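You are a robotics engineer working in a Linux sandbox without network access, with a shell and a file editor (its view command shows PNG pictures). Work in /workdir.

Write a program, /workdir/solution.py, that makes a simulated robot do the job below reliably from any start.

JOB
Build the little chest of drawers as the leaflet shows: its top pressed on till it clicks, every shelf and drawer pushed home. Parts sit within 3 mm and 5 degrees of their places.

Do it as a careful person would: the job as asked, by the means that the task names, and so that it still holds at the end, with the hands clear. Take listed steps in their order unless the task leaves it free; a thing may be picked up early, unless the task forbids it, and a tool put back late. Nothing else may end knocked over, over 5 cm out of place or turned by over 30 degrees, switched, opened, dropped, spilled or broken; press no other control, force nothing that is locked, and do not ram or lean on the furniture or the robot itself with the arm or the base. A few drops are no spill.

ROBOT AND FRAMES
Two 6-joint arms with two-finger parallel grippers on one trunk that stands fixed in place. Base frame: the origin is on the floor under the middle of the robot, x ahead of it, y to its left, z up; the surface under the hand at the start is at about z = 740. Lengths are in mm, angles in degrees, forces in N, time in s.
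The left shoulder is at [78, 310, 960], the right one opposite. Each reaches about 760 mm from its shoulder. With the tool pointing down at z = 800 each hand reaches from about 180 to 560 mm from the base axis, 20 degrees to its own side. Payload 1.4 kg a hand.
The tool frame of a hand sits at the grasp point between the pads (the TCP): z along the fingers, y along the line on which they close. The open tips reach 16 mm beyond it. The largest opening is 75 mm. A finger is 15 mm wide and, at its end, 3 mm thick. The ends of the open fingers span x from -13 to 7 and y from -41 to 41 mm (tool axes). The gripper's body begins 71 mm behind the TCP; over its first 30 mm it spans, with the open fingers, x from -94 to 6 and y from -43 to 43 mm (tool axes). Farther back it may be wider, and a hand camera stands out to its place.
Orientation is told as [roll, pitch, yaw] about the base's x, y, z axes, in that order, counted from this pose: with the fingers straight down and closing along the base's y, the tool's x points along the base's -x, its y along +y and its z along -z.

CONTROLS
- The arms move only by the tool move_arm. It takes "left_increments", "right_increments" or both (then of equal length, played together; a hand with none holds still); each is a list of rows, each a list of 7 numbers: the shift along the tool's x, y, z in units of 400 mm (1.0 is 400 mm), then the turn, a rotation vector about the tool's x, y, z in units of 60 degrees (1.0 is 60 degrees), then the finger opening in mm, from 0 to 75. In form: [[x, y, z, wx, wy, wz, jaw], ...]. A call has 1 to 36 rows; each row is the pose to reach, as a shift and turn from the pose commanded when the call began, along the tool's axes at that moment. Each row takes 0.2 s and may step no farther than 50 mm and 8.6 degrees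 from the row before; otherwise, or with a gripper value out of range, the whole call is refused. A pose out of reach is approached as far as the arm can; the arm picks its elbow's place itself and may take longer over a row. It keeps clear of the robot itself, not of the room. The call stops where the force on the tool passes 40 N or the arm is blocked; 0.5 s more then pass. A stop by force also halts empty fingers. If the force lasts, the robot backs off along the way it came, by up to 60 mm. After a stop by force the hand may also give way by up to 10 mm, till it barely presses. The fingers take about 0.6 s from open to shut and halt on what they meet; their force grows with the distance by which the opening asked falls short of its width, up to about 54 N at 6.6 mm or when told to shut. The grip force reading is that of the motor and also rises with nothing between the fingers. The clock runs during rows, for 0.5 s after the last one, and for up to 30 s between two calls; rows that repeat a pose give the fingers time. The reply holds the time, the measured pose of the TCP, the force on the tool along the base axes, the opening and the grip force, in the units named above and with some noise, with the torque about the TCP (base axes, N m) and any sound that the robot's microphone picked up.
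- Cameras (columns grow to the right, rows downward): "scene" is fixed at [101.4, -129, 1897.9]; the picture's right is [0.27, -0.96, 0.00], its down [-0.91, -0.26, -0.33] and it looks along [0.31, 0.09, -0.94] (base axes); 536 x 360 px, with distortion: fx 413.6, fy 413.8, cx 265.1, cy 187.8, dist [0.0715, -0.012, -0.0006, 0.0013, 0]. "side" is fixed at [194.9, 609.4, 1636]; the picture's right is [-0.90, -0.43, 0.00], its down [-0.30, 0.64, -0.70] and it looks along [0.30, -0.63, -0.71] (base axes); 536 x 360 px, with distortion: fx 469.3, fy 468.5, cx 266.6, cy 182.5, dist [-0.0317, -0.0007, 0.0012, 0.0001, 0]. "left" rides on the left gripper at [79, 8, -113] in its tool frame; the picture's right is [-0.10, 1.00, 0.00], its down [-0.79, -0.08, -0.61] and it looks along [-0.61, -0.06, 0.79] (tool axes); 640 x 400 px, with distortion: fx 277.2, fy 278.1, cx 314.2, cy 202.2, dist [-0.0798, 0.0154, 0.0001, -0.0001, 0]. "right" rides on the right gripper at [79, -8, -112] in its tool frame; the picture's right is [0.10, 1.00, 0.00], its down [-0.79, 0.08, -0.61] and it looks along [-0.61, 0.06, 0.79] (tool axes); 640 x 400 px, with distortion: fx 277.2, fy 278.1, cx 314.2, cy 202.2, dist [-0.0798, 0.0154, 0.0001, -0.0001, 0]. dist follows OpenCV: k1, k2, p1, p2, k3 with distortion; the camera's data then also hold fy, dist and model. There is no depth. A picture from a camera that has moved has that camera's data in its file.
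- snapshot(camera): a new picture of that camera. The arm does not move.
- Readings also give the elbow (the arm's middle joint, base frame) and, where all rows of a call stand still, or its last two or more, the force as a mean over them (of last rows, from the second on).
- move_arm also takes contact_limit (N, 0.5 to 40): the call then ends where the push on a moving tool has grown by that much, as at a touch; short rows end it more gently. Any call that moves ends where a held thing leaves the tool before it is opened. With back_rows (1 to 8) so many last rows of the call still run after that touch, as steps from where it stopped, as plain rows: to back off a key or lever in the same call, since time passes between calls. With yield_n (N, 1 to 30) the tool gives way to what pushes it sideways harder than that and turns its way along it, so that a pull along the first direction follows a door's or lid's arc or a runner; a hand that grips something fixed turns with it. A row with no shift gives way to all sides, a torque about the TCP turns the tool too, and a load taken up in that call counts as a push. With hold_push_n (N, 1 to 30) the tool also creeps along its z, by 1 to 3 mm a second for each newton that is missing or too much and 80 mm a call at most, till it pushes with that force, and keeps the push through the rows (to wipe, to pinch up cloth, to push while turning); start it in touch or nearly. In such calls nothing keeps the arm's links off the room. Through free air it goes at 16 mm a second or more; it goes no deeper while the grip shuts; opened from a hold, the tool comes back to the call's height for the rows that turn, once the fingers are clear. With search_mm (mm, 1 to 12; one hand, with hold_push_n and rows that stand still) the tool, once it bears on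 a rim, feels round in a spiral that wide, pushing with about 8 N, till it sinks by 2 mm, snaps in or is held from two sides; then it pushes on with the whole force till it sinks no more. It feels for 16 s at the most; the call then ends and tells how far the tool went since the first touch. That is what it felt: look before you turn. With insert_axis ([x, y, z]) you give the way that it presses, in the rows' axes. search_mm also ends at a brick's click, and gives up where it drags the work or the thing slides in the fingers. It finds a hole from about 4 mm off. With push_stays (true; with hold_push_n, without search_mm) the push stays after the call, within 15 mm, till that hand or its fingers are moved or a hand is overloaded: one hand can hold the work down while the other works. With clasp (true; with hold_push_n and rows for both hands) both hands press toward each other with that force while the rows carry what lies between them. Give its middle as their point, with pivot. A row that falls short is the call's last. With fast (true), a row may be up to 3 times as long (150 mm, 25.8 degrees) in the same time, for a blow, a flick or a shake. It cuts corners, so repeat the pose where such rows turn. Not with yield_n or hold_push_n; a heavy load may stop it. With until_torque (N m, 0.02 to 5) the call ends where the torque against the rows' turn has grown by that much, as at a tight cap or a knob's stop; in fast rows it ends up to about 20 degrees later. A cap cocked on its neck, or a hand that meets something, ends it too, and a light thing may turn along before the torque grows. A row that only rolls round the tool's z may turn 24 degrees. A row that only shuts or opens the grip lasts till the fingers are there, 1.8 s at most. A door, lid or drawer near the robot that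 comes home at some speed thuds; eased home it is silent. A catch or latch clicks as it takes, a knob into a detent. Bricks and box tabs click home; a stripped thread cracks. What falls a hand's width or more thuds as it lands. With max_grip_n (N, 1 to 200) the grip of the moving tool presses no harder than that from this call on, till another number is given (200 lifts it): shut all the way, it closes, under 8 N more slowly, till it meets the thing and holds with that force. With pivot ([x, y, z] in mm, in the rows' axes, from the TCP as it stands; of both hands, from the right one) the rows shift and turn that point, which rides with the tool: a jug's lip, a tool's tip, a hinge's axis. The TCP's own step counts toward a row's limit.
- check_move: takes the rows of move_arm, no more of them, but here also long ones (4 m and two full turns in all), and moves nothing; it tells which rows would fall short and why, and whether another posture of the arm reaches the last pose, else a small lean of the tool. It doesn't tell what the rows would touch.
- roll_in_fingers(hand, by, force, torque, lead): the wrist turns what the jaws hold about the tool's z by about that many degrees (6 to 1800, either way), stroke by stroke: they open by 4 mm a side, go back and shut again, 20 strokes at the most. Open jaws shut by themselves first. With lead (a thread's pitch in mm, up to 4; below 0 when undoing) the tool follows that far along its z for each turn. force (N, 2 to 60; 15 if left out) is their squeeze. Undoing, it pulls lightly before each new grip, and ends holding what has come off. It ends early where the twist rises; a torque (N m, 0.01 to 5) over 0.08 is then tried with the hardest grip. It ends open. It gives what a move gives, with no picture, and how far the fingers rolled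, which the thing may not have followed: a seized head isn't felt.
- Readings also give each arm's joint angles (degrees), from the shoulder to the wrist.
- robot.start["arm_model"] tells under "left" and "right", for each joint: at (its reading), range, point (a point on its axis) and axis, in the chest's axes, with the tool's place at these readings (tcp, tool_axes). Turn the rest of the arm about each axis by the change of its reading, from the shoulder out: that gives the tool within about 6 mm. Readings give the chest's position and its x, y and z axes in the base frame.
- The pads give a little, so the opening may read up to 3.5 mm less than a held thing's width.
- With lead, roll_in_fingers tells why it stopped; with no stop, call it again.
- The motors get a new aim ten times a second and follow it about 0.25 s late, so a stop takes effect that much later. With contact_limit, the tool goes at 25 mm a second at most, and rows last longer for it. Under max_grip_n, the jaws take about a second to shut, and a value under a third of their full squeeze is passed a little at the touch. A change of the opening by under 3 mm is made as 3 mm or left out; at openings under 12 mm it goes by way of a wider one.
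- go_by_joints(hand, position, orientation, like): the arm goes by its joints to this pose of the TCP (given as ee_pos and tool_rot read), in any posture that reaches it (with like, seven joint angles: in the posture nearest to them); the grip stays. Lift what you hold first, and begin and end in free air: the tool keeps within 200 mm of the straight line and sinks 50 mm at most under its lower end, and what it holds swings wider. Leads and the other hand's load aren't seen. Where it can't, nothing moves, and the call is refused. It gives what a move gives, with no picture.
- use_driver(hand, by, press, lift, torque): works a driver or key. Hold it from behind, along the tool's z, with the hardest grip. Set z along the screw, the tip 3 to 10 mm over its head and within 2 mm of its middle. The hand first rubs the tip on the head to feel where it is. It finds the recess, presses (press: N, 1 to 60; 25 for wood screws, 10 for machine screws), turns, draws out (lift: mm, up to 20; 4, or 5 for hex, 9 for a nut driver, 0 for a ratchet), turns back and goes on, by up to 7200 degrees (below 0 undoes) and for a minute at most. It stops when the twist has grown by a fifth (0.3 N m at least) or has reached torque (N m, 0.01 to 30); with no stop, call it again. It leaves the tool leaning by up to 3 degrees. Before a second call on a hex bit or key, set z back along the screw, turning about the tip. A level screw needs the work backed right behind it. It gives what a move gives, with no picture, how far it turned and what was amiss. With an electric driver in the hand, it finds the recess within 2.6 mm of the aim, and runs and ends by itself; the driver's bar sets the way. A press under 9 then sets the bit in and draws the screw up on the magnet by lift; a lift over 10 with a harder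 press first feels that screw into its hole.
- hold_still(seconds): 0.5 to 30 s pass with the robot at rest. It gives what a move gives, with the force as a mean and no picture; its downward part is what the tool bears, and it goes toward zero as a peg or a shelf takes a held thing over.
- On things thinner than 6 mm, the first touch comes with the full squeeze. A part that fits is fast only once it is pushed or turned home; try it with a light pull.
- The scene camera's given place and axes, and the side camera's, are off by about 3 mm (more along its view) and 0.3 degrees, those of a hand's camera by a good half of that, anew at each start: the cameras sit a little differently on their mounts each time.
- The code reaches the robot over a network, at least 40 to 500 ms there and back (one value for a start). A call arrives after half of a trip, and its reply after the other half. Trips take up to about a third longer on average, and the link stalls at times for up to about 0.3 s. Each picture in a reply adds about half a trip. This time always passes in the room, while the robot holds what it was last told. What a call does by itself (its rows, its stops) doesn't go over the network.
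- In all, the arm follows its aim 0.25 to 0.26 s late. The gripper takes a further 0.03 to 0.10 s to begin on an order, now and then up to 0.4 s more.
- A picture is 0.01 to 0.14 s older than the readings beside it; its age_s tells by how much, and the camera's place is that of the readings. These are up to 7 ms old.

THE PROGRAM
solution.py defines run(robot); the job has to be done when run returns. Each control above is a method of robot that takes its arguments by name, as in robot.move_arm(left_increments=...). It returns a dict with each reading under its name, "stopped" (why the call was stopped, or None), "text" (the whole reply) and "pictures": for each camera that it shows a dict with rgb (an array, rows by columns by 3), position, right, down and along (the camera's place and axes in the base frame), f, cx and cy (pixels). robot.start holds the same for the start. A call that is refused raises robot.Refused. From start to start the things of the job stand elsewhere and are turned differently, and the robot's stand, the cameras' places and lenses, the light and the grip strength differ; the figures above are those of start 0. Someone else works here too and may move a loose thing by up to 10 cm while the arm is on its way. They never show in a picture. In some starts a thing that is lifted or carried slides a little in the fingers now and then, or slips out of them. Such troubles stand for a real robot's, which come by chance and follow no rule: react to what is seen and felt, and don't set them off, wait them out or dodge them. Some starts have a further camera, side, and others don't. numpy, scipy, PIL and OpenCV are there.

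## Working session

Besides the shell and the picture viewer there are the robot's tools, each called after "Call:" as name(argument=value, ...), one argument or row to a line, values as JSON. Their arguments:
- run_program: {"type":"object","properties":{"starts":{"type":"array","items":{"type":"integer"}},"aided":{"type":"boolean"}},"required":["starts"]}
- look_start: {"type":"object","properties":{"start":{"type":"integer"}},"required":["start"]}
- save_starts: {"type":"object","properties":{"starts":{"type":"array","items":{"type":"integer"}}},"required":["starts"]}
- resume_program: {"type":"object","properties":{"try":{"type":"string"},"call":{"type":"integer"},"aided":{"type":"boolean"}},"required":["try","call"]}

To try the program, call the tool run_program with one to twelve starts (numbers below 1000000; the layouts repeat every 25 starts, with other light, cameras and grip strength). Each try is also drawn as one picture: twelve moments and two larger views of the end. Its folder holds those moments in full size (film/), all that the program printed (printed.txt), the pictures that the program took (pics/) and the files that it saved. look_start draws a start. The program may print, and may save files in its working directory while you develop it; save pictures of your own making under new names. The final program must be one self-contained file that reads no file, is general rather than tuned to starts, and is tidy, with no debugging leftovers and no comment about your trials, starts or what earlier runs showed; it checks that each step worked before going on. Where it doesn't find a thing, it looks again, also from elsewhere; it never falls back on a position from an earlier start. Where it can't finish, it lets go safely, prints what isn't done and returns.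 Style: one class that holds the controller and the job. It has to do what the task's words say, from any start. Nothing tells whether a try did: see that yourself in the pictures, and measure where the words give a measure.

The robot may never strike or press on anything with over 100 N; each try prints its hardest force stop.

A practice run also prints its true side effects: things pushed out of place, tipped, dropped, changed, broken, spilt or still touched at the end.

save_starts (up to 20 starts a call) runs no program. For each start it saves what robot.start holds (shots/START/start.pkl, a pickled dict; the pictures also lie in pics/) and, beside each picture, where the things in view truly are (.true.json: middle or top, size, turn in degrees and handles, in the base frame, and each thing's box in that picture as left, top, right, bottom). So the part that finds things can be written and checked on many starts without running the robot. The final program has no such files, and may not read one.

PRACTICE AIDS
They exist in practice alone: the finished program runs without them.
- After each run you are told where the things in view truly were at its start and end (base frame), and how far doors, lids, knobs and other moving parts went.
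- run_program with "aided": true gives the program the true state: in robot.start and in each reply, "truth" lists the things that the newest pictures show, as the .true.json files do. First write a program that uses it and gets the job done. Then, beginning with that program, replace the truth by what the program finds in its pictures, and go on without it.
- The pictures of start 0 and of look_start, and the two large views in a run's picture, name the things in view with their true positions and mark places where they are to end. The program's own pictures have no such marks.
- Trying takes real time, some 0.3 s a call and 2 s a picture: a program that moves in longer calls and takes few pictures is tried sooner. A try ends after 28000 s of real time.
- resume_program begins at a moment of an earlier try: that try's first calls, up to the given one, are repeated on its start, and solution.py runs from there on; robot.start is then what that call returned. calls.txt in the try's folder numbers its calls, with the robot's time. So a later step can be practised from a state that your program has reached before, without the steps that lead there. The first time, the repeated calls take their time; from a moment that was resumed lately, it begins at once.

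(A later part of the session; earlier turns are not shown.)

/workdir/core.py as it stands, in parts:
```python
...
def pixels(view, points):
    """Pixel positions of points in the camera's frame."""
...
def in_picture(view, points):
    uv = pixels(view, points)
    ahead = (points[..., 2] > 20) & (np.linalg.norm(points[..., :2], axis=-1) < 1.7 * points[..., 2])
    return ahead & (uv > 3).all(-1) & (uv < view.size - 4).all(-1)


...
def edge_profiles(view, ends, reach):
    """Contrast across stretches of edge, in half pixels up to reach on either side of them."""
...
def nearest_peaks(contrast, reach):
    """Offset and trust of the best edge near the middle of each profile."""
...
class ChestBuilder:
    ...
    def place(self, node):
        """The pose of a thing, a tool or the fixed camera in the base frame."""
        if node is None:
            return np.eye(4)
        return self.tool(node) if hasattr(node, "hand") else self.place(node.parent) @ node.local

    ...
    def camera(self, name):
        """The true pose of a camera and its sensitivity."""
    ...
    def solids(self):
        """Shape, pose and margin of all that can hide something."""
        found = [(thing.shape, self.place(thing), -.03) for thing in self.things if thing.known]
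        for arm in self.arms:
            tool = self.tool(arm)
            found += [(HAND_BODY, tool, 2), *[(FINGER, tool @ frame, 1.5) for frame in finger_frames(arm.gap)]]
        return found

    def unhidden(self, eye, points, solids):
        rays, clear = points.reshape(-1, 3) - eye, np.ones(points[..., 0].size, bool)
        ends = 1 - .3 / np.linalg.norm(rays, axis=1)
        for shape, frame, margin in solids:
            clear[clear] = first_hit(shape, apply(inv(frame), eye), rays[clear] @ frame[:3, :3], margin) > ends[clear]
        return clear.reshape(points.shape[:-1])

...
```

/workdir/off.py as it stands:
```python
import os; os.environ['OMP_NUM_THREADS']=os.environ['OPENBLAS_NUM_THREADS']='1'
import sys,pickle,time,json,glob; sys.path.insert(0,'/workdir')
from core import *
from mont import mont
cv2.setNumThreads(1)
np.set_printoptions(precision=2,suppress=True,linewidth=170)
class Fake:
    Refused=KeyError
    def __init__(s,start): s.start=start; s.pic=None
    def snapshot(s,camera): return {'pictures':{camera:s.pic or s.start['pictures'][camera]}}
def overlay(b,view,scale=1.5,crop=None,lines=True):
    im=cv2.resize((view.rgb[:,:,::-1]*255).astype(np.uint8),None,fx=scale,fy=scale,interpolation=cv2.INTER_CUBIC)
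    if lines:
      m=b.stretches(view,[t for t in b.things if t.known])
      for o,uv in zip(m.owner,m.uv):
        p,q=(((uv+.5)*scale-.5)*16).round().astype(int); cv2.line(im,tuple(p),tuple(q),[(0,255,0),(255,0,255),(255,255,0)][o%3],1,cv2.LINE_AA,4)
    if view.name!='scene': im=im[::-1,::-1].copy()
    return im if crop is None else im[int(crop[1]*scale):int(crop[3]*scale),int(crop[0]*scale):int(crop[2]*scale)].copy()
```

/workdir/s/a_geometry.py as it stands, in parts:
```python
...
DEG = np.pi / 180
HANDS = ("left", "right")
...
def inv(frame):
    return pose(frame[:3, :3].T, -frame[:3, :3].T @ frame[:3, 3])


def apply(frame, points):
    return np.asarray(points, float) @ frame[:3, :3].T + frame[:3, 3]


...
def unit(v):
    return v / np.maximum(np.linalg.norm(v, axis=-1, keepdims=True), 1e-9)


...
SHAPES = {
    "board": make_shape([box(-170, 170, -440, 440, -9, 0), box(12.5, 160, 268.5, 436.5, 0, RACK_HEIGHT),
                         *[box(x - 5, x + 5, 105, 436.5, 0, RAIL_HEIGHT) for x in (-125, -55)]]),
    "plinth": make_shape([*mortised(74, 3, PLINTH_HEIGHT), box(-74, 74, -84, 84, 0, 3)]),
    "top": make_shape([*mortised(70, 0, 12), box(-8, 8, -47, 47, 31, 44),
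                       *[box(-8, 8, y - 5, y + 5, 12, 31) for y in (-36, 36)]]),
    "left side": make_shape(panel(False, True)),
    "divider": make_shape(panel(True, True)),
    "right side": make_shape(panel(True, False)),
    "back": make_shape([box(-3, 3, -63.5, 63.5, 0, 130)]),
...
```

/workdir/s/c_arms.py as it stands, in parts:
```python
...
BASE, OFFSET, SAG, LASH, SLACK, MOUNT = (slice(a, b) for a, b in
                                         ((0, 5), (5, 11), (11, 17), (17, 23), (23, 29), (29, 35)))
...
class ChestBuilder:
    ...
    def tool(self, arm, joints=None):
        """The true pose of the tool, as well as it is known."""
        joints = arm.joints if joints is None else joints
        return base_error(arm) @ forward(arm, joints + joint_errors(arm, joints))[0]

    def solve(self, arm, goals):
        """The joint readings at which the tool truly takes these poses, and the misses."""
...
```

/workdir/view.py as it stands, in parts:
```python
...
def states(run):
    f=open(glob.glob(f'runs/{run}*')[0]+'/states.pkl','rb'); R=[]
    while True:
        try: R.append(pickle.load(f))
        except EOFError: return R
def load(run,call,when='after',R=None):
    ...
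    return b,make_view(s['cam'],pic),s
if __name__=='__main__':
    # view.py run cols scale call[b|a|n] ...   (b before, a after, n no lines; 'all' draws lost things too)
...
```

View /workdir/tmp/a.png

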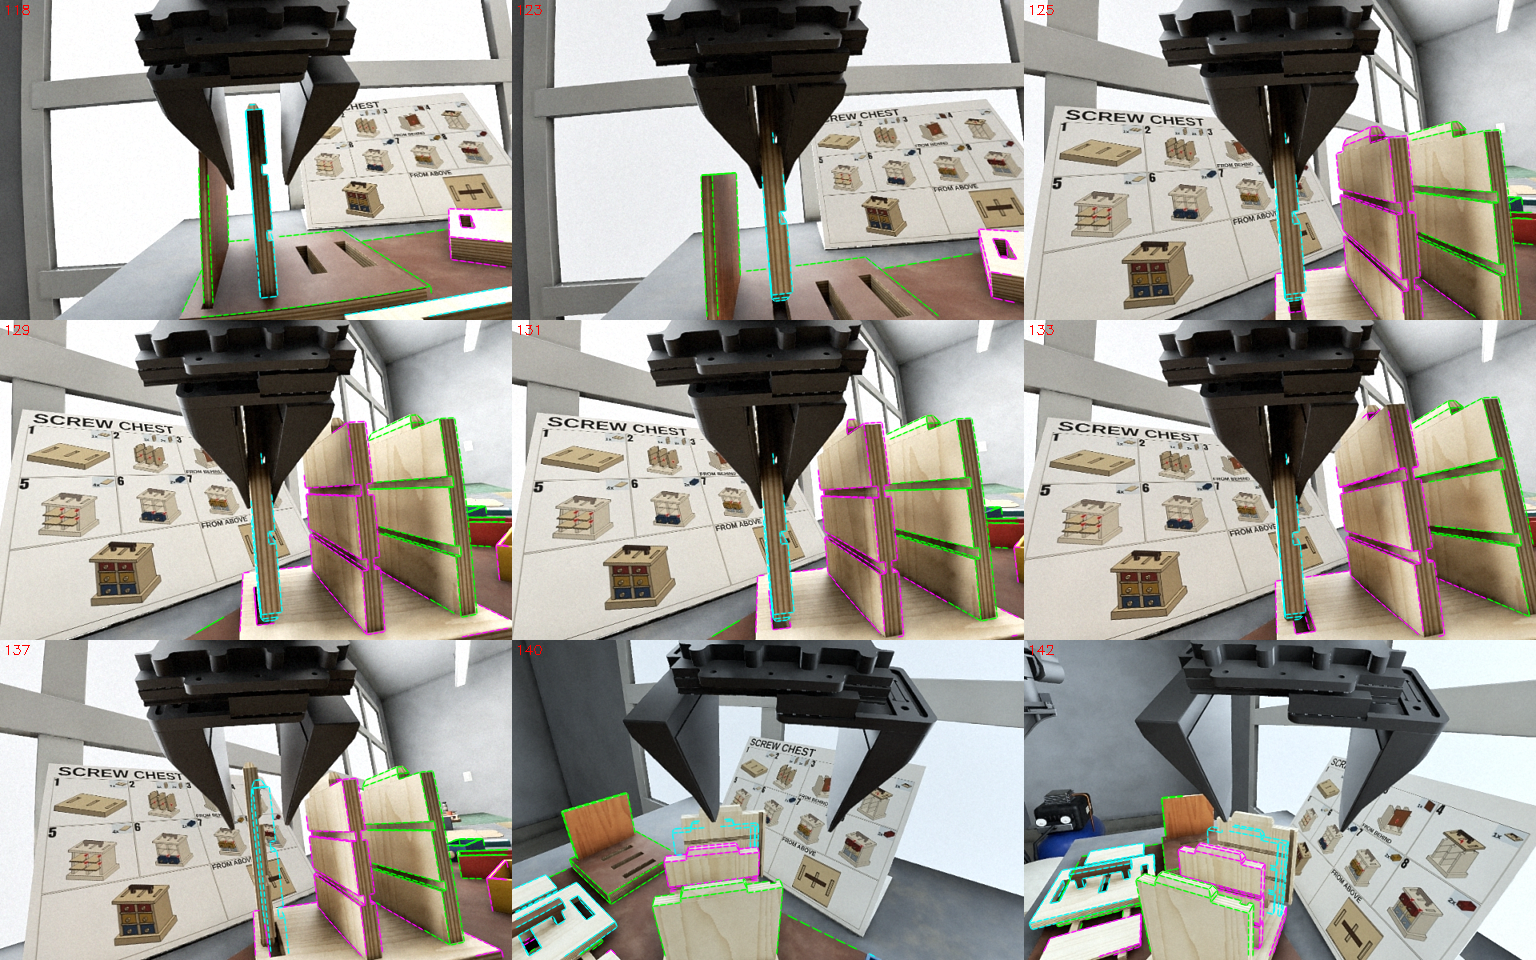

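```bash
cd /workdir && cat > cmp.py <<'E'
from view import *
NAMES={'plinth':'chest plinth','top':'chest top','left side':'chest side','right side':'chest side','divider':'chest divider','back':'chest back panel','shelf':'chest shelf','drawer':'drawer'}
def centre(b,t): return apply(b.place(t),(t.shape.low+t.shape.high)/2)
def true(b,s,t):
    c=centre(b,t); T=[x for x in s['truth'] or [] if NAMES[t.kind] in x['name']]
    if not T: return None
    x=min(T,key=lambda x:np.linalg.norm(x['centre']-c)); return x if np.linalg.norm(x['centre']-c)<25 else None
if __name__=='__main__':
  run=sys.argv[1]; R=states(run); P=None
  for s in R:
    if not int(sys.argv[2])<=s['call']<=int(sys.argv[3]) or s['cam']=='scene': continue
    a,v,_=load(run,s['call'],'before',R); b,v,_=load(run,s['call'],'after',R); C=b.place(b.plinth)[:3,:3]; arm=b.arms[HANDS.index(s['cam'])]; arm0=a.arms[HANDS.index(s['cam'])]
    tp=true(b,s,b.plinth); P=np.array(tp['centre'])-centre(b,b.plinth) if tp else P
    o='%d tool %s plinth %s'%(s['call'],((b.tool(arm)-a.tool(arm0))[:3,3]@C).round(1),((b.place(b.plinth)-a.place(a.plinth))[:3,3]@C).round(1))
    if arm.load:
        t=arm.load; x=true(b,s,t); o+=' held %s'%((centre(b,t)-centre(a,arm0.load))@C).round(1)
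        if x and P is not None: o+=' true-est %s tilt %s%s'%(((x['centre']-centre(b,t)-P)@C).round(1),x['tilt'],'' if tp else '*')
    print(o,'lash',arm.backlash.round(0),'slack',(arm.errors[SLACK]/DEG).round(2))
E
python cmp.py 014_start0 66 140;  python cmp.py 014_start4 70 145 | cut -c1-130
```

```text
68 tool [-0.  -0.5 -0.6] plinth [-0.1  0.1 -0.1] lash [-1.  0.  0. -1. -1. -1.] slack [ 0.04  0.02  0.06 -0.01 -0.04  0.05]
70 tool [-0.3  0.5 -0.1] plinth [-0.1  0.2  0. ] lash [-1.  0.  1. -1. -1. -1.] slack [-0.03  0.03  0.04  0.01 -0.03  0.07]
75 tool [-0.3 -0.  -0.5] plinth [-0.  0.  0.] held [-0.1  1.2 -0.4] true-est [-0.9 -0.1  0.4] tilt 0 lash [-1. -1.  0. -0. -0.  1.] slack [-0.03  0.02  0.05  0.02 -0.02  0.06]
77 tool [-0.2 -0.4  0.1] plinth [ 0. -0. -0.] held [-0.2 -0.4  0.3] true-est [-1.6 -0.2 -0.4] tilt 0* lash [ 1.  0.  1.  0. -1. -1.] slack [ 0.04 -0.03  0.03  0.03  0.04 -0.05]
81 tool [-0.1  0.5 -0.4] plinth [ 0.  0. -0.] held [-0.2  0.5 -0.4] true-est [-1.  -0.2  0.4] tilt 1* lash [-0. -0.  1. -1. -1. -1.] slack [ 0.01  0.01  0.04  0.02  0.08 -0.07]
85 tool [ 0.   0.9 -0. ] plinth [-0.  0.  0.] held [0.1 1.  0.1] true-est [-1.2 -0.   0.1] tilt 0* lash [-1. -1.  1.  0. -0.  1.] slack [-0.06  0.02  0.02  0.01  0.09 -0.01]
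87 tool [-0.2 -0.7 -0.2] plinth [-0.1 -0.4 -0. ] held [-0.1 -0.6 -0.1] true-est [-1.2  0.1 -0.2] tilt 0* lash [-1.  0.  1. -1. -1.  0.] slack [-0.01  0.02  0.03  0.02  0.02  0.02]
91 tool [ 0.  -0.3 -0.2] plinth [-0.1  0.2  0. ] lash [-1. -1.  1. -1. -1. -1.] slack [0.03 0.05 0.   0.   0.06 0.02]
93 tool [-0.1 -0.7 -0.2] plinth [-0.   0.1 -0. ] lash [-1. -1.  1. -1.  1.  1.] slack [ 0.07 -0.02  0.03  0.05 -0.    0.02]
95 tool [-0.6  0.5 -0.4] plinth [-0.  0. -0.] lash [-1.  0.  0. -1. -1. -1.] slack [-0.03  0.01  0.04  0.06  0.02  0.08]
100 tool [ 0.4 -0.8 -0.2] plinth [0. 0. 0.] held [ 1.  -0.6  0.3] true-est [-1.   0.7  0.7] tilt 0 lash [-1. -1.  0.  0. -1. -1.] slack [0.09 0.02 0.02 0.04 0.01 0.04]
102 tool [0.  0.6 0.1] plinth [ 0.  0. -0.] held [0.3 0.6 0.1] true-est [-1.2  0.8  0.1] tilt 0 lash [ 1.  0.  1.  0. -1. -1.] slack [-0.   -0.    0.01 -0.    0.08 -0.  ]
104 tool [ 0.1 -1.5 -0.5] plinth [-0.  0.  0.] held [ 0.8 -1.9 -0.8] true-est [-2.3  0.8  0.6] tilt 0 lash [ 1. -0.  1. -1. -1. -0.] slack [ 0.12  0.02  0.01  0.02 -0.   -0.03]
108 tool [-0.1  0.5  0.2] plinth [ 0.  0. -0.] held [0.2 0.5 0.1] true-est [-2.5  1.1  1.2] tilt 0 lash [ 0. -1.  1. -1.  0.  1.] slack [ 0.08 -0.    0.01  0.04  0.05 -0.01]
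110 tool [ 0.2 -0.1  0.3] plinth [ 0.6 -0.3 -0. ] held [ 0.6  0.4 -0. ] true-est [-3.2  0.4  0.9] tilt 1 lash [ 1. -0.  1. -1. -1.  0.] slack [ 0.07 -0.02  0.01  0.01  0.01 -0.01]
114 tool [-0.1 -0.1 -0.5] plinth [-0.2  0.3 -0. ] lash [-1. -1.  1. -1. -1. -1.] slack [0.07 0.03 0.   0.01 0.09 0.04]
116 tool [ 0.  -0.5 -0.1] plinth [-0.1  0.   0. ] lash [-1. -1.  1. -1.  1.  1.] slack [ 0.04 -0.02  0.02  0.05 -0.05  0.04]
118 tool [-1.1  0.7 -0.3] plinth [0.  0.1 0. ] lash [-1.  1.  0. -1. -1. -1.] slack [-0.11 -0.03  0.05  0.08 -0.01  0.03]
123 tool [ 0.5 -0.5 -0.3] plinth [ 0. -0. -0.] held [ 1.4  0.6 -0.2] true-est [-1.4 -1.2  0.9] tilt 0 lash [-1. -1.  1. -0.  0. -0.] slack [ 0.03  0.02  0.02  0.02 -0.01  0.02]
125 tool [-0.3  0.3 -0.1] plinth [ 0.1 -0.  -0.1] held [ 0.7  0.2 -0.7] true-est [-3.1  0.7  1.4] tilt 1 lash [ 1.  0.  1. -1. -1. -1.] slack [-0.01 -0.02  0.03  0.03  0.06  0.02]
129 tool [ 0.  -0.5  0.1] plinth [-0. -0. -0.] held [ 0.2 -0.4 -0.1] true-est [-2.4  0.4  1.7] tilt 0 lash [ 1. -1.  1. -1. -0. -0.] slack [ 0.03 -0.04  0.03  0.06  0.   -0.06]
131 tool [0.  0.7 0.2] plinth [0. 0. 0.] held [0.2 0.9 0.1] true-est [-2.4  0.2  1.7] tilt 1 lash [-0. -0.  1. -1.  1. -0.] slack [-0.01 -0.03  0.01  0.04  0.04 -0.05]
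133 tool [0.1 0.7 0.8] plinth [ 0.  -0.6 -0. ] held [-0.2 -0.5  1.4] true-est [-3.4  1.6  0.6] tilt 5 lash [-1. -0.  1. -1. -1. -1.] slack [-0.06 -0.06 -0.02  0.    0.04 -0.03]
137 tool [-0.  -1.  -0.7] plinth [-0.   0.7  0. ] lash [-1. -1.  1. -1. -1. -1.] slack [0.05 0.01 0.   0.04 0.03 0.  ]
140 tool [-0.3  0.  -0.1] plinth [ 0.7 -0.3 -0.1] lash [ 0.  1. -0. -1. -1.  1.] slack [ 0.07 -0.02  0.01 -0.05  0.12  0.06]
73 tool [-0.2 -0.  -0.4] plinth [ 0.1 -0.  -0.1] held [ 0.6  0.3 -0.8] true-est [-0.6 -0.6  1. ] tilt 0 lash [-1. -1. -0.  1. -0. 
75 tool [0.1 0.1 0.1] plinth [ 0.  0. -0.] held [ 1.1  0.3 -0.4] true-est [-2.5  0.2  1.8] tilt 1* lash [ 1.  1. -1.  1.  0. -1.] 
78 tool [-0.2 -1.4 -0.5] plinth [ 0.  0. -0.] held [ 0.1 -1.6 -0.8] true-est [-2.4  0.2  1.9] tilt 0* lash [ 1.  0.  1. -1.  1.  0
82 tool [0.1 1.2 0. ] plinth [-0. -0. -0.] held [0.2 1.3 0. ] true-est [-2.7  0.6  1.5] tilt 0* lash [-1. -0. -0. -0.  0.  0.] sla
84 tool [-0.1  0.3 -0.1] plinth [-0.  0.  0.] held [ 0.   0.3 -0.2] true-est [-2.7  0.4  2.1] tilt 0* lash [ 0. -0. -1.  1.  0. -1
86 tool [-0.1 -0.  -0.1] plinth [-0.  -0.2 -0. ] held [ 0.1  0.2 -0.4] true-est [-2.9  0.5  2.1] tilt 1* lash [ 1.  1.  1. -0.  1.
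90 tool [ 0.   0.4 -0.1] plinth [-0. -0. -0.] lash [ 1. -1.  1. -1.  1.  1.] slack [-0.03  0.04  0.    0.01  0.03  0.01]
92 tool [ 0.2 -1.   0.1] plinth [ 0.   0.2 -0. ] lash [-1. -1.  1. -1.  1.  1.] slack [ 0.07 -0.04  0.02  0.05 -0.09 -0.02]
94 tool [ 0.2 -0.3 -0.1] plinth [ 0.1 -0.  -0. ] lash [-1.  0. -0. -1. -0. -1.] slack [ 0.08 -0.02  0.02  0.02 -0.12  0.  ]
99 tool [ 0.  -0.3 -0.3] plinth [ 0. -0. -0.] held [ 0.8 -0.3 -0.7] true-est [-1.  -0.7  0.4] tilt 0 lash [-1. -1. -1.  1. -1.  0.
101 tool [-0.2  0.2  0.5] plinth [ 0.1  0.  -0.1] held [-0.1 -0.1  0.5] true-est [-0.6  0.6  0.5] tilt 1 lash [ 1.  0. -0.  0. -0.
105 tool [-0.2 -0.3 -0.7] plinth [-0.1 -0.  -0. ] held [ 0.  -0.3 -0.9] true-est [-1.4  1.2  0.2] tilt 1 lash [-1.  1.  0. -1.  1.
109 tool [ 0.1 -0.6  0.3] plinth [-0.  0. -0.] held [ 0.2 -0.6  0.3] true-est [-1.5  0.4  0.7] tilt 0 lash [-0. -1.  1. -1. -0. -0
111 tool [ 0.1 -0.4 -0.2] plinth [-0.  0. -0.] held [ 0.1 -0.4 -0.2] true-est [-1.4  1.2  1.1] tilt 0 lash [-1. -1.  1.  0. -0. -0
113 tool [0.1 0.1 0.1] plinth [ 0.5 -0.2 -0. ] held [ 0.5 -1.1 -0.1] true-est [-2.   1.7  1.3] tilt 1 lash [-1. -0.  1. -1.  0.  0
117 tool [ 0.1 -0.8 -0.2] plinth [-0.2  0.2 -0. ] lash [-1. -1.  1.  1. -0. -1.] slack [ 0.15  0.03 -0.01  0.03  0.07  0.03]
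119 tool [-0.7  1.2  0.7] plinth [-0.1  0.1  0. ] lash [-1. -1.  1. -0.  1.  1.] slack [-0.15 -0.06 -0.02  0.06 -0.01  0.02]
121 tool [ 0.7 -1.4 -0.1] plinth [ 0. -0. -0.] lash [-0. -0. -0. -0.  0. -0.] slack [ 0.06 -0.03 -0.02  0.07 -0.07  0.01]
126 tool [ 0.2 -0.3 -0.4] plinth [ 0. -0. -0.] held [ 1.4 -0.1 -0.8] true-est [-2.  -0.7  0.9] tilt 0 lash [-1. -1. -0.  1. -0. -0
128 tool [-0.1  1.   0.4] plinth [ 0. -0. -0.] held [0.1 1.3 0.4] true-est [-2.2  0.2 -1.9] tilt 2 lash [ 1. -0.  0.  1.  0. -1.] 
132 tool [ 0.  -2.1 -0.5] plinth [-0. -0. -0.] held [ 0.  -2.3 -0.7] true-est [-2.3  0.5 -1.6] tilt 3 lash [ 1.  1.  1. -1.  1. -1
136 tool [0.2 0.4 0.4] plinth [-0. -0.  0.] held [0.1 0.5 0.5] true-est [-2.6  0.6 -1.8] tilt 3 lash [-1. -1.  1. -0.  0. -0.] sla
139 tool [-0.2  0.5 -0.2] plinth [-0. -0. -0.] held [-0.2  0.6 -0.3] true-est [-2.4  0.5 -2.3] tilt 3 lash [-0. -1.  1. -1. -0.  0
141 tool [ 0.3 -0.8  0.5] plinth [ 0.1 -0.1  0. ] held [-0.2 -0.9 -0.1] true-est [-2.3 -0.  -1.4] tilt 1 lash [-0.  0.  1. -1.  0.
145 tool [-0.4 -0.4 -0.6] plinth [ 0.1  0.2 -0. ] lash [-1. -1.  1. -1.  0. -1.] slack [ 0.1  -0.02  0.05  0.07  0.01 -0.  ]
```

```bash
cd /workdir && cat > t_edges.py <<'E'
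from view import *
import collections
# t_edges.py kind run... : displacement of each model edge, from the residuals
kinds=sys.argv[1].split(','); D=collections.defaultdict(list)
for run in sys.argv[2:]:
  R=states(run)
  for s in R[4:]:
    if s['cam']=='scene': continue
    b,v,_=load(run,s['call'],'after',R); cam=b.camera(v.name)[0]
    for t in b.things:
        if t.kind not in kinds or not t.known or t.shown<25 or (t.support<.45 and t.kind!='board') or hasattr(t.parent,'hand'): continue
        M=inv(cam)@b.place(t); E=t.shape.edges; L=np.linalg.norm(E[:,1]-E[:,0],axis=1); n=np.clip(L/7,1,30).astype(int); e=np.repeat(np.arange(len(E)),n); k=np.arange(len(e))-np.repeat(np.cumsum(n)-n,n)
        sh=((k[:,None]+(.15,.85))/n[e,None])[...,None]; P=E[e,:1]*(1-sh)+E[e,1:]*sh; C=apply(M,P); ok=in_picture(v,C).all(1)&(C[:,0,2]<420)
        ok[ok]=b.unhidden(cam[:3,3],apply(cam,C[ok]),b.solids()).all(1); e,P,C=e[ok],P[ok],C[ok]
        if len(e)<5: continue
        uv=pixels(v,C); nr=unit(uv[:,1]-uv[:,0])@[[0,1],[-1,0]]; m=C.mean(1); sl=((pixels(v,m[:,None]+.05*M[:3,:3].T)-pixels(v,m)[:,None])*nr[:,None]).sum(2)/.05
        off,tr=nearest_peaks(edge_profiles(v,uv,7 if t.kind=='board' else 3),7 if t.kind=='board' else 3)
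        for i in range(len(e)):
            if tr[i]>.5 and np.linalg.norm(uv[i,1]-uv[i,0])>2: D[t.kind,e[i]].append(np.r_[sl[i],off[i]])
for (kind,e),A in sorted(D.items()):
    A=np.array(A); d=np.zeros(3)
    if len(A)<40: continue
    for sc in(3,1.5,.8,.6,.6):
        w=1/(1+((A[:,3]-A[:,:3]@d)/sc)**2)**2; H=(A[:,:3].T*w)@A[:,:3]+len(A)*.01*np.eye(3); d=np.linalg.solve(H,(A[:,:3].T*w)@A[:,3])
    if np.abs(d).max()>.25: print(kind,SHAPES[kind].edges[e].round(1).tolist(),len(A),'%.2f'%w.mean(),d.round(1))
E
python t_edges.py "board,top,plinth,shelf,drawer,left side,right side,divider,back" 014_start0 014_start2 014_start4 011_start1
```

```text
back [[-3.0, -63.5, 0.0], [-3.0, -63.5, 130.0]] 521 0.73 [ 0.2 -0.3  0. ]
back [[-3.0, -63.5, 130.0], [-3.0, 63.5, 130.0]] 192 0.34 [ 0.9 -0.  -0.7]
board [[-170.0, -440.0, -9.0], [-170.0, 440.0, -9.0]] 205 0.32 [ 0.4 -0.  -0.1]
board [[-170.0, -440.0, 0.0], [-170.0, 440.0, 0.0]] 254 0.41 [-0.5 -0.  -0.5]
board [[170.0, -440.0, 0.0], [170.0, 440.0, 0.0]] 292 0.67 [-0.3 -0.   0.1]
board [[12.5, 268.5, 0.0], [12.5, 268.5, 22.0]] 61 0.61 [-0.4  3.8 -0. ]
board [[12.5, 268.5, 0.0], [12.5, 436.5, 0.0]] 205 0.68 [-0.6  0.   1.1]
board [[12.5, 268.5, 0.0], [160.0, 268.5, 0.0]] 270 0.54 [-0.   3.1  1.3]
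board [[12.5, 268.5, 22.0], [160.0, 268.5, 22.0]] 802 0.32 [-0.   2.3 -1.1]
board [[160.0, 268.5, 0.0], [160.0, 268.5, 22.0]] 45 0.72 [-0.2  3.3 -0. ]
board [[160.0, 268.5, 22.0], [160.0, 436.5, 22.0]] 240 0.63 [-0.3 -0.   0.2]
board [[-130.0, 105.0, 0.0], [-130.0, 436.5, 0.0]] 53 0.31 [ 2.  -0.   0.4]
board [[-130.0, 105.0, 9.0], [-130.0, 436.5, 9.0]] 68 0.89 [-0.5 -0.   0.4]
board [[-120.0, 105.0, 9.0], [-120.0, 436.5, 9.0]] 64 0.80 [ 0.3 -0.  -0.4]
board [[-60.0, 105.0, 9.0], [-60.0, 436.5, 9.0]] 63 0.90 [-0.5  0.   0.2]
divider [[-58.0, -6.0, 0.0], [-58.0, -6.0, 39.5]] 215 0.45 [ 0.3  0.3 -0. ]
divider [[-58.0, -6.0, 46.5], [-58.0, -6.0, 85.0]] 217 0.51 [0.3 0.2 0. ]
divider [[-58.0, -6.0, 92.0], [-58.0, -6.0, 131.0]] 212 0.56 [0.6 0.3 0. ]
divider [[-58.0, -6.0, 39.5], [-58.0, -2.0, 39.5]] 46 0.44 [ 0.6 -0.  -0.6]
divider [[-58.0, -6.0, 39.5], [58.0, -6.0, 39.5]] 210 0.47 [-0.   0.3  0. ]
divider [[-58.0, 6.0, 0.0], [-32.0, 6.0, 0.0]] 59 0.64 [-0.  -0.2  0.5]
divider [[-58.0, 6.0, 39.5], [58.0, 6.0, 39.5]] 341 0.71 [ 0.  -0.2 -0.3]
divider [[58.0, 6.0, 92.0], [58.0, 6.0, 131.0]] 101 0.63 [ 0.1 -0.3  0. ]
divider [[-58.0, -2.0, 39.5], [-58.0, -2.0, 46.5]] 46 0.46 [ 0.2 -0.4  0. ]
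divider [[-58.0, -2.0, 85.0], [-58.0, -2.0, 92.0]] 47 0.50 [ 0.6 -0.4  0. ]
divider [[-58.0, 2.0, 39.5], [-58.0, 2.0, 46.5]] 45 0.34 [0.2 0.4 0. ]
divider [[-58.0, 2.0, 85.0], [-58.0, 2.0, 92.0]] 47 0.54 [0.2 0.5 0. ]
divider [[-58.0, 2.0, 39.5], [58.0, 2.0, 39.5]] 238 0.58 [-0.   0.3 -0.2]
divider [[-58.0, -6.0, 85.0], [-58.0, -2.0, 85.0]] 44 0.44 [ 0.1 -0.  -0.3]
divider [[-58.0, -6.0, 85.0], [58.0, -6.0, 85.0]] 156 0.45 [0.  0.3 0.3]
divider [[-58.0, -2.0, 85.0], [58.0, -2.0, 85.0]] 134 0.25 [ 0.   0.1 -0.3]
divider [[-58.0, 2.0, 85.0], [58.0, 2.0, 85.0]] 159 0.35 [ 0.  -0.5 -0.6]
divider [[-58.0, 2.0, 92.0], [58.0, 2.0, 92.0]] 66 0.62 [-0.   2.5  0.3]
divider [[-58.0, 6.0, 131.0], [-32.0, 6.0, 131.0]] 61 0.61 [ 0.  -0.  -0.5]
divider [[-29.0, -3.0, 143.0], [29.0, -3.0, 143.0]] 40 0.70 [-0.   0.2  0.3]
divider [[-29.0, 3.0, 143.0], [29.0, 3.0, 143.0]] 73 0.57 [0.  0.6 0.1]
drawer [[-57.0, -26.0, 0.0], [-57.0, 26.0, 0.0]] 417 0.59 [ 0.4 -0.   0.3]
drawer [[-57.0, -26.0, 0.0], [57.0, -26.0, 0.0]] 640 0.64 [0.  0.1 0.7]
drawer [[-57.0, 26.0, 0.0], [57.0, 26.0, 0.0]] 1053 0.61 [-0.  -0.5  0.4]
drawer [[57.0, -26.0, 0.0], [57.0, 26.0, 0.0]] 131 0.64 [ 0.1 -0.   0.9]
drawer [[-57.0, -26.0, 38.0], [-57.0, 26.0, 38.0]] 1206 0.62 [-0.5 -0.  -0.1]
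drawer [[57.0, -26.0, 38.0], [57.0, 26.0, 38.0]] 1163 0.47 [ 0.3  0.  -0.3]
drawer [[-50.5, 22.5, 4.0], [53.5, 22.5, 4.0]] 468 0.54 [ 0.  -0.4  0.5]
drawer [[-50.5, -22.5, 4.0], [-50.5, -22.5, 38.0]] 107 0.40 [ 0.3 -0.1  0. ]
drawer [[-50.5, -22.5, 4.0], [-50.5, 22.5, 4.0]] 134 0.63 [0.3 0.  0.4]
drawer [[-50.5, -22.5, 38.0], [-50.5, 22.5, 38.0]] 1036 0.64 [ 0.3  0.  -0.4]
drawer [[53.5, -22.5, 4.0], [53.5, 22.5, 4.0]] 236 0.52 [-0.5 -0.   0.7]
drawer [[53.5, -22.5, 38.0], [53.5, 22.5, 38.0]] 984 0.58 [-0.4  0.  -0.1]
left side [[-58.0, -6.0, 0.0], [-58.0, -6.0, 39.5]] 183 0.58 [ 0.3  0.2 -0. ]
left side [[-58.0, 6.0, 0.0], [-58.0, 6.0, 131.0]] 700 0.58 [-0.1 -0.3 -0. ]
left side [[-58.0, -6.0, 39.5], [57.5, -6.0, 39.5]] 303 0.46 [-0.   0.3 -0. ]
left side [[57.5, -6.0, 0.0], [57.5, -6.0, 39.5]] 128 0.27 [ 0.5 -0.3 -0. ]
left side [[57.5, -6.0, 46.5], [57.5, -6.0, 85.0]] 88 0.54 [ 0.7  0.1 -0. ]
left side [[57.5, -6.0, 92.0], [57.5, -6.0, 131.0]] 63 0.61 [ 0.5  0.  -0. ]
left side [[-58.0, -2.0, 39.5], [-58.0, -2.0, 46.5]] 41 0.32 [-0.9 -0.3 -0. ]
left side [[-58.0, -2.0, 85.0], [-58.0, -2.0, 92.0]] 46 0.40 [-0.2 -0.4 -0. ]
left side [[-58.0, -2.0, 39.5], [57.5, -2.0, 39.5]] 187 0.43 [ 0.  -0.3 -0.4]
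left side [[-58.0, -6.0, 85.0], [-58.0, -2.0, 85.0]] 41 0.44 [0.4 0.  0.1]
left side [[-58.0, -2.0, 85.0], [57.5, -2.0, 85.0]] 174 0.33 [-0.  -0.1 -0.5]
left side [[-58.0, -6.0, 131.0], [-58.0, 6.0, 131.0]] 41 0.47 [-0.4  0.  -0.5]
left side [[-58.0, -6.0, 131.0], [-32.0, -6.0, 131.0]] 71 0.50 [-0.  -0.3 -0.2]
left side [[-58.0, 6.0, 131.0], [-32.0, 6.0, 131.0]] 53 0.46 [ 0.  -0.  -0.9]
left side [[65.0, -6.0, 0.0], [65.0, -6.0, 131.0]] 282 0.68 [ 0.1 -0.3  0. ]
left side [[70.0, -6.0, 0.0], [70.0, -6.0, 131.0]] 272 0.56 [ 0.3  0.4 -0. ]
left side [[70.0, 6.0, 0.0], [70.0, 6.0, 131.0]] 152 0.61 [-0.1 -0.5  0. ]
left side [[-29.0, -3.0, 143.0], [29.0, -3.0, 143.0]] 41 0.41 [0.  0.5 0.2]
plinth [[-74.0, -84.0, 0.0], [-74.0, -84.0, 24.0]] 88 0.53 [ 0.3  0.1 -0. ]
plinth [[-32.5, -59.6, 3.0], [32.5, -59.6, 3.0]] 76 0.54 [ 0.  -0.1 -0.8]
plinth [[-32.5, -59.6, 24.0], [32.5, -59.6, 24.0]] 876 0.59 [-0.  -0.2 -0.3]
plinth [[-32.5, -6.4, 3.0], [32.5, -6.4, 3.0]] 66 0.45 [-0.   0.   0.3]
plinth [[32.5, -6.4, 3.0], [32.5, -6.4, 24.0]] 79 0.55 [0.7 0.2 0. ]
plinth [[-32.5, 6.4, 3.0], [32.5, 6.4, 3.0]] 218 0.32 [ 0.  -0.  -0.5]
plinth [[-32.5, 6.4, 24.0], [32.5, 6.4, 24.0]] 1018 0.62 [ 0.  -0.3  0. ]
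plinth [[-32.5, 59.6, 3.0], [32.5, 59.6, 3.0]] 43 0.46 [ 0.  -0.3 -0.7]
plinth [[32.5, 59.6, 3.0], [32.5, 59.6, 24.0]] 76 0.58 [-0.7  0.2 -0. ]
plinth [[-32.5, 72.4, 3.0], [32.5, 72.4, 3.0]] 119 0.43 [-0.  -0.1 -0.4]
plinth [[-32.5, 72.4, 24.0], [32.5, 72.4, 24.0]] 1128 0.73 [-0.  -0.4  0.2]
plinth [[32.5, 72.4, 3.0], [32.5, 72.4, 24.0]] 227 0.53 [-0.4 -0.1 -0. ]
plinth [[-74.0, -84.0, 0.0], [-74.0, 84.0, 0.0]] 1090 0.57 [0.2 0.  0.3]
plinth [[-74.0, -84.0, 0.0], [74.0, -84.0, 0.0]] 138 0.55 [-0.   0.5  0.4]
plinth [[-74.0, 84.0, 0.0], [74.0, 84.0, 0.0]] 187 0.88 [ 0.  -0.2  0.8]
right side [[-58.0, -6.0, 0.0], [-58.0, -6.0, 131.0]] 1394 0.46 [0.3 0.5 0. ]
right side [[-58.0, -6.0, 0.0], [-58.0, 6.0, 0.0]] 56 0.33 [ 0.  -0.   0.5]
right side [[-58.0, 2.0, 39.5], [-58.0, 6.0, 39.5]] 72 0.54 [ 0.1 -0.  -0.3]
right side [[-58.0, -6.0, 0.0], [-32.0, -6.0, 0.0]] 52 0.74 [ 0.   0.6 -0.4]
right side [[32.0, 6.0, 0.0], [57.5, 6.0, 0.0]] 81 0.58 [ 0.  -0.   0.5]
right side [[57.5, 6.0, 92.0], [57.5, 6.0, 131.0]] 99 0.64 [ 0.4 -0.2 -0. ]
right side [[-58.0, 2.0, 39.5], [-58.0, 2.0, 46.5]] 78 0.49 [-0.   0.4 -0. ]
right side [[-58.0, 2.0, 85.0], [-58.0, 2.0, 92.0]] 75 0.46 [-0.1  0.4 -0. ]
right side [[-58.0, 2.0, 39.5], [57.5, 2.0, 39.5]] 586 0.37 [-0.  0. -1.]
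right side [[-58.0, 2.0, 85.0], [-58.0, 6.0, 85.0]] 74 0.45 [ 0.8  0.  -0.4]
right side [[-58.0, 2.0, 85.0], [57.5, 2.0, 85.0]] 468 0.35 [ 0.   0.6 -0.4]
right side [[-58.0, 2.0, 92.0], [57.5, 2.0, 92.0]] 168 0.48 [-0.   0.8  0.2]
right side [[-58.0, -6.0, 131.0], [-58.0, 6.0, 131.0]] 62 0.50 [ 0.2 -0.  -0.7]
right side [[-58.0, -6.0, 131.0], [-32.0, -6.0, 131.0]] 45 0.57 [ 0.  -0.  -0.4]
right side [[-58.0, 6.0, 131.0], [-32.0, 6.0, 131.0]] 131 0.63 [ 0.  -0.  -0.4]
right side [[65.0, 6.0, 0.0], [65.0, 6.0, 131.0]] 540 0.61 [ 0.3 -0.1  0. ]
right side [[70.0, 6.0, 0.0], [70.0, 6.0, 131.0]] 545 0.43 [-0.6 -0.8 -0. ]
right side [[-32.0, -6.0, 136.0], [-32.0, 6.0, 136.0]] 65 0.53 [0.4 0.  0.5]
right side [[-32.0, -6.0, 136.0], [32.0, -6.0, 136.0]] 55 0.47 [ 0.  -0.   0.6]
right side [[-29.0, -3.0, 143.0], [-29.0, 3.0, 143.0]] 59 0.57 [-0.3 -0.   0.5]
right side [[-29.0, -3.0, 143.0], [29.0, -3.0, 143.0]] 64 0.54 [-0.  -0.3  0.7]
right side [[-29.0, 3.0, 143.0], [29.0, 3.0, 143.0]] 248 0.62 [0.  0.2 0.5]
shelf [[-58.0, -30.0, 0.0], [-58.0, -30.0, 6.0]] 54 0.51 [ 0.1  0.7 -0. ]
shelf [[-58.0, -30.0, 0.0], [-58.0, 30.0, 0.0]] 360 0.50 [ 1.  -0.  -0.2]
shelf [[-58.0, 30.0, 0.0], [-58.0, 30.0, 6.0]] 49 0.54 [ 0.7 -0.4  0. ]
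shelf [[-58.0, -30.0, 0.0], [58.0, -30.0, 0.0]] 558 0.72 [0.  0.7 0.7]
shelf [[58.0, -30.0, 0.0], [58.0, -30.0, 6.0]] 42 0.74 [-0.   0.8 -0. ]
shelf [[-58.0, 30.0, 0.0], [58.0, 30.0, 0.0]] 158 0.80 [-0.  -0.4  1. ]
top [[-70.0, -84.0, 0.0], [70.0, -84.0, 0.0]] 129 0.32 [ 0.   1.  -0.6]
top [[70.0, -84.0, 0.0], [70.0, 84.0, 0.0]] 337 0.53 [-1.4 -0.  -0.6]
top [[70.0, -84.0, 12.0], [70.0, 84.0, 12.0]] 975 0.88 [ 0.2  0.  -0.3]
top [[-32.5, -59.6, 0.0], [32.5, -59.6, 0.0]] 138 0.51 [0.  0.5 0.6]
top [[-32.5, 59.6, 12.0], [32.5, 59.6, 12.0]] 177 0.92 [-0.   0.3 -0.1]
top [[-32.5, 72.4, 0.0], [32.5, 72.4, 0.0]] 41 0.87 [ 0.   2.6 -2. ]
top [[-8.0, -31.0, 31.0], [-8.0, 31.0, 31.0]] 133 0.70 [-0.   0.   0.5]
top [[-8.0, -47.0, 44.0], [-8.0, 47.0, 44.0]] 452 0.48 [ 0.1 -0.  -0.9]
top [[8.0, -47.0, 31.0], [8.0, -47.0, 44.0]] 43 0.64 [-0.4  0.1  0. ]
top [[8.0, -31.0, 31.0], [8.0, 31.0, 31.0]] 128 0.69 [-0.1  0.   0.4]
top [[8.0, -47.0, 44.0], [8.0, 47.0, 44.0]] 490 0.59 [-0.4 -0.  -0.4]
top [[-8.0, -41.0, 12.0], [-8.0, -41.0, 31.0]] 49 0.66 [1.  0.2 0. ]
top [[-8.0, -41.0, 12.0], [8.0, -41.0, 12.0]] 69 0.73 [-0.  -0.5  0.3]
top [[8.0, -41.0, 12.0], [8.0, -41.0, 31.0]] 54 0.63 [-1.1 -0.4 -0. ]
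```

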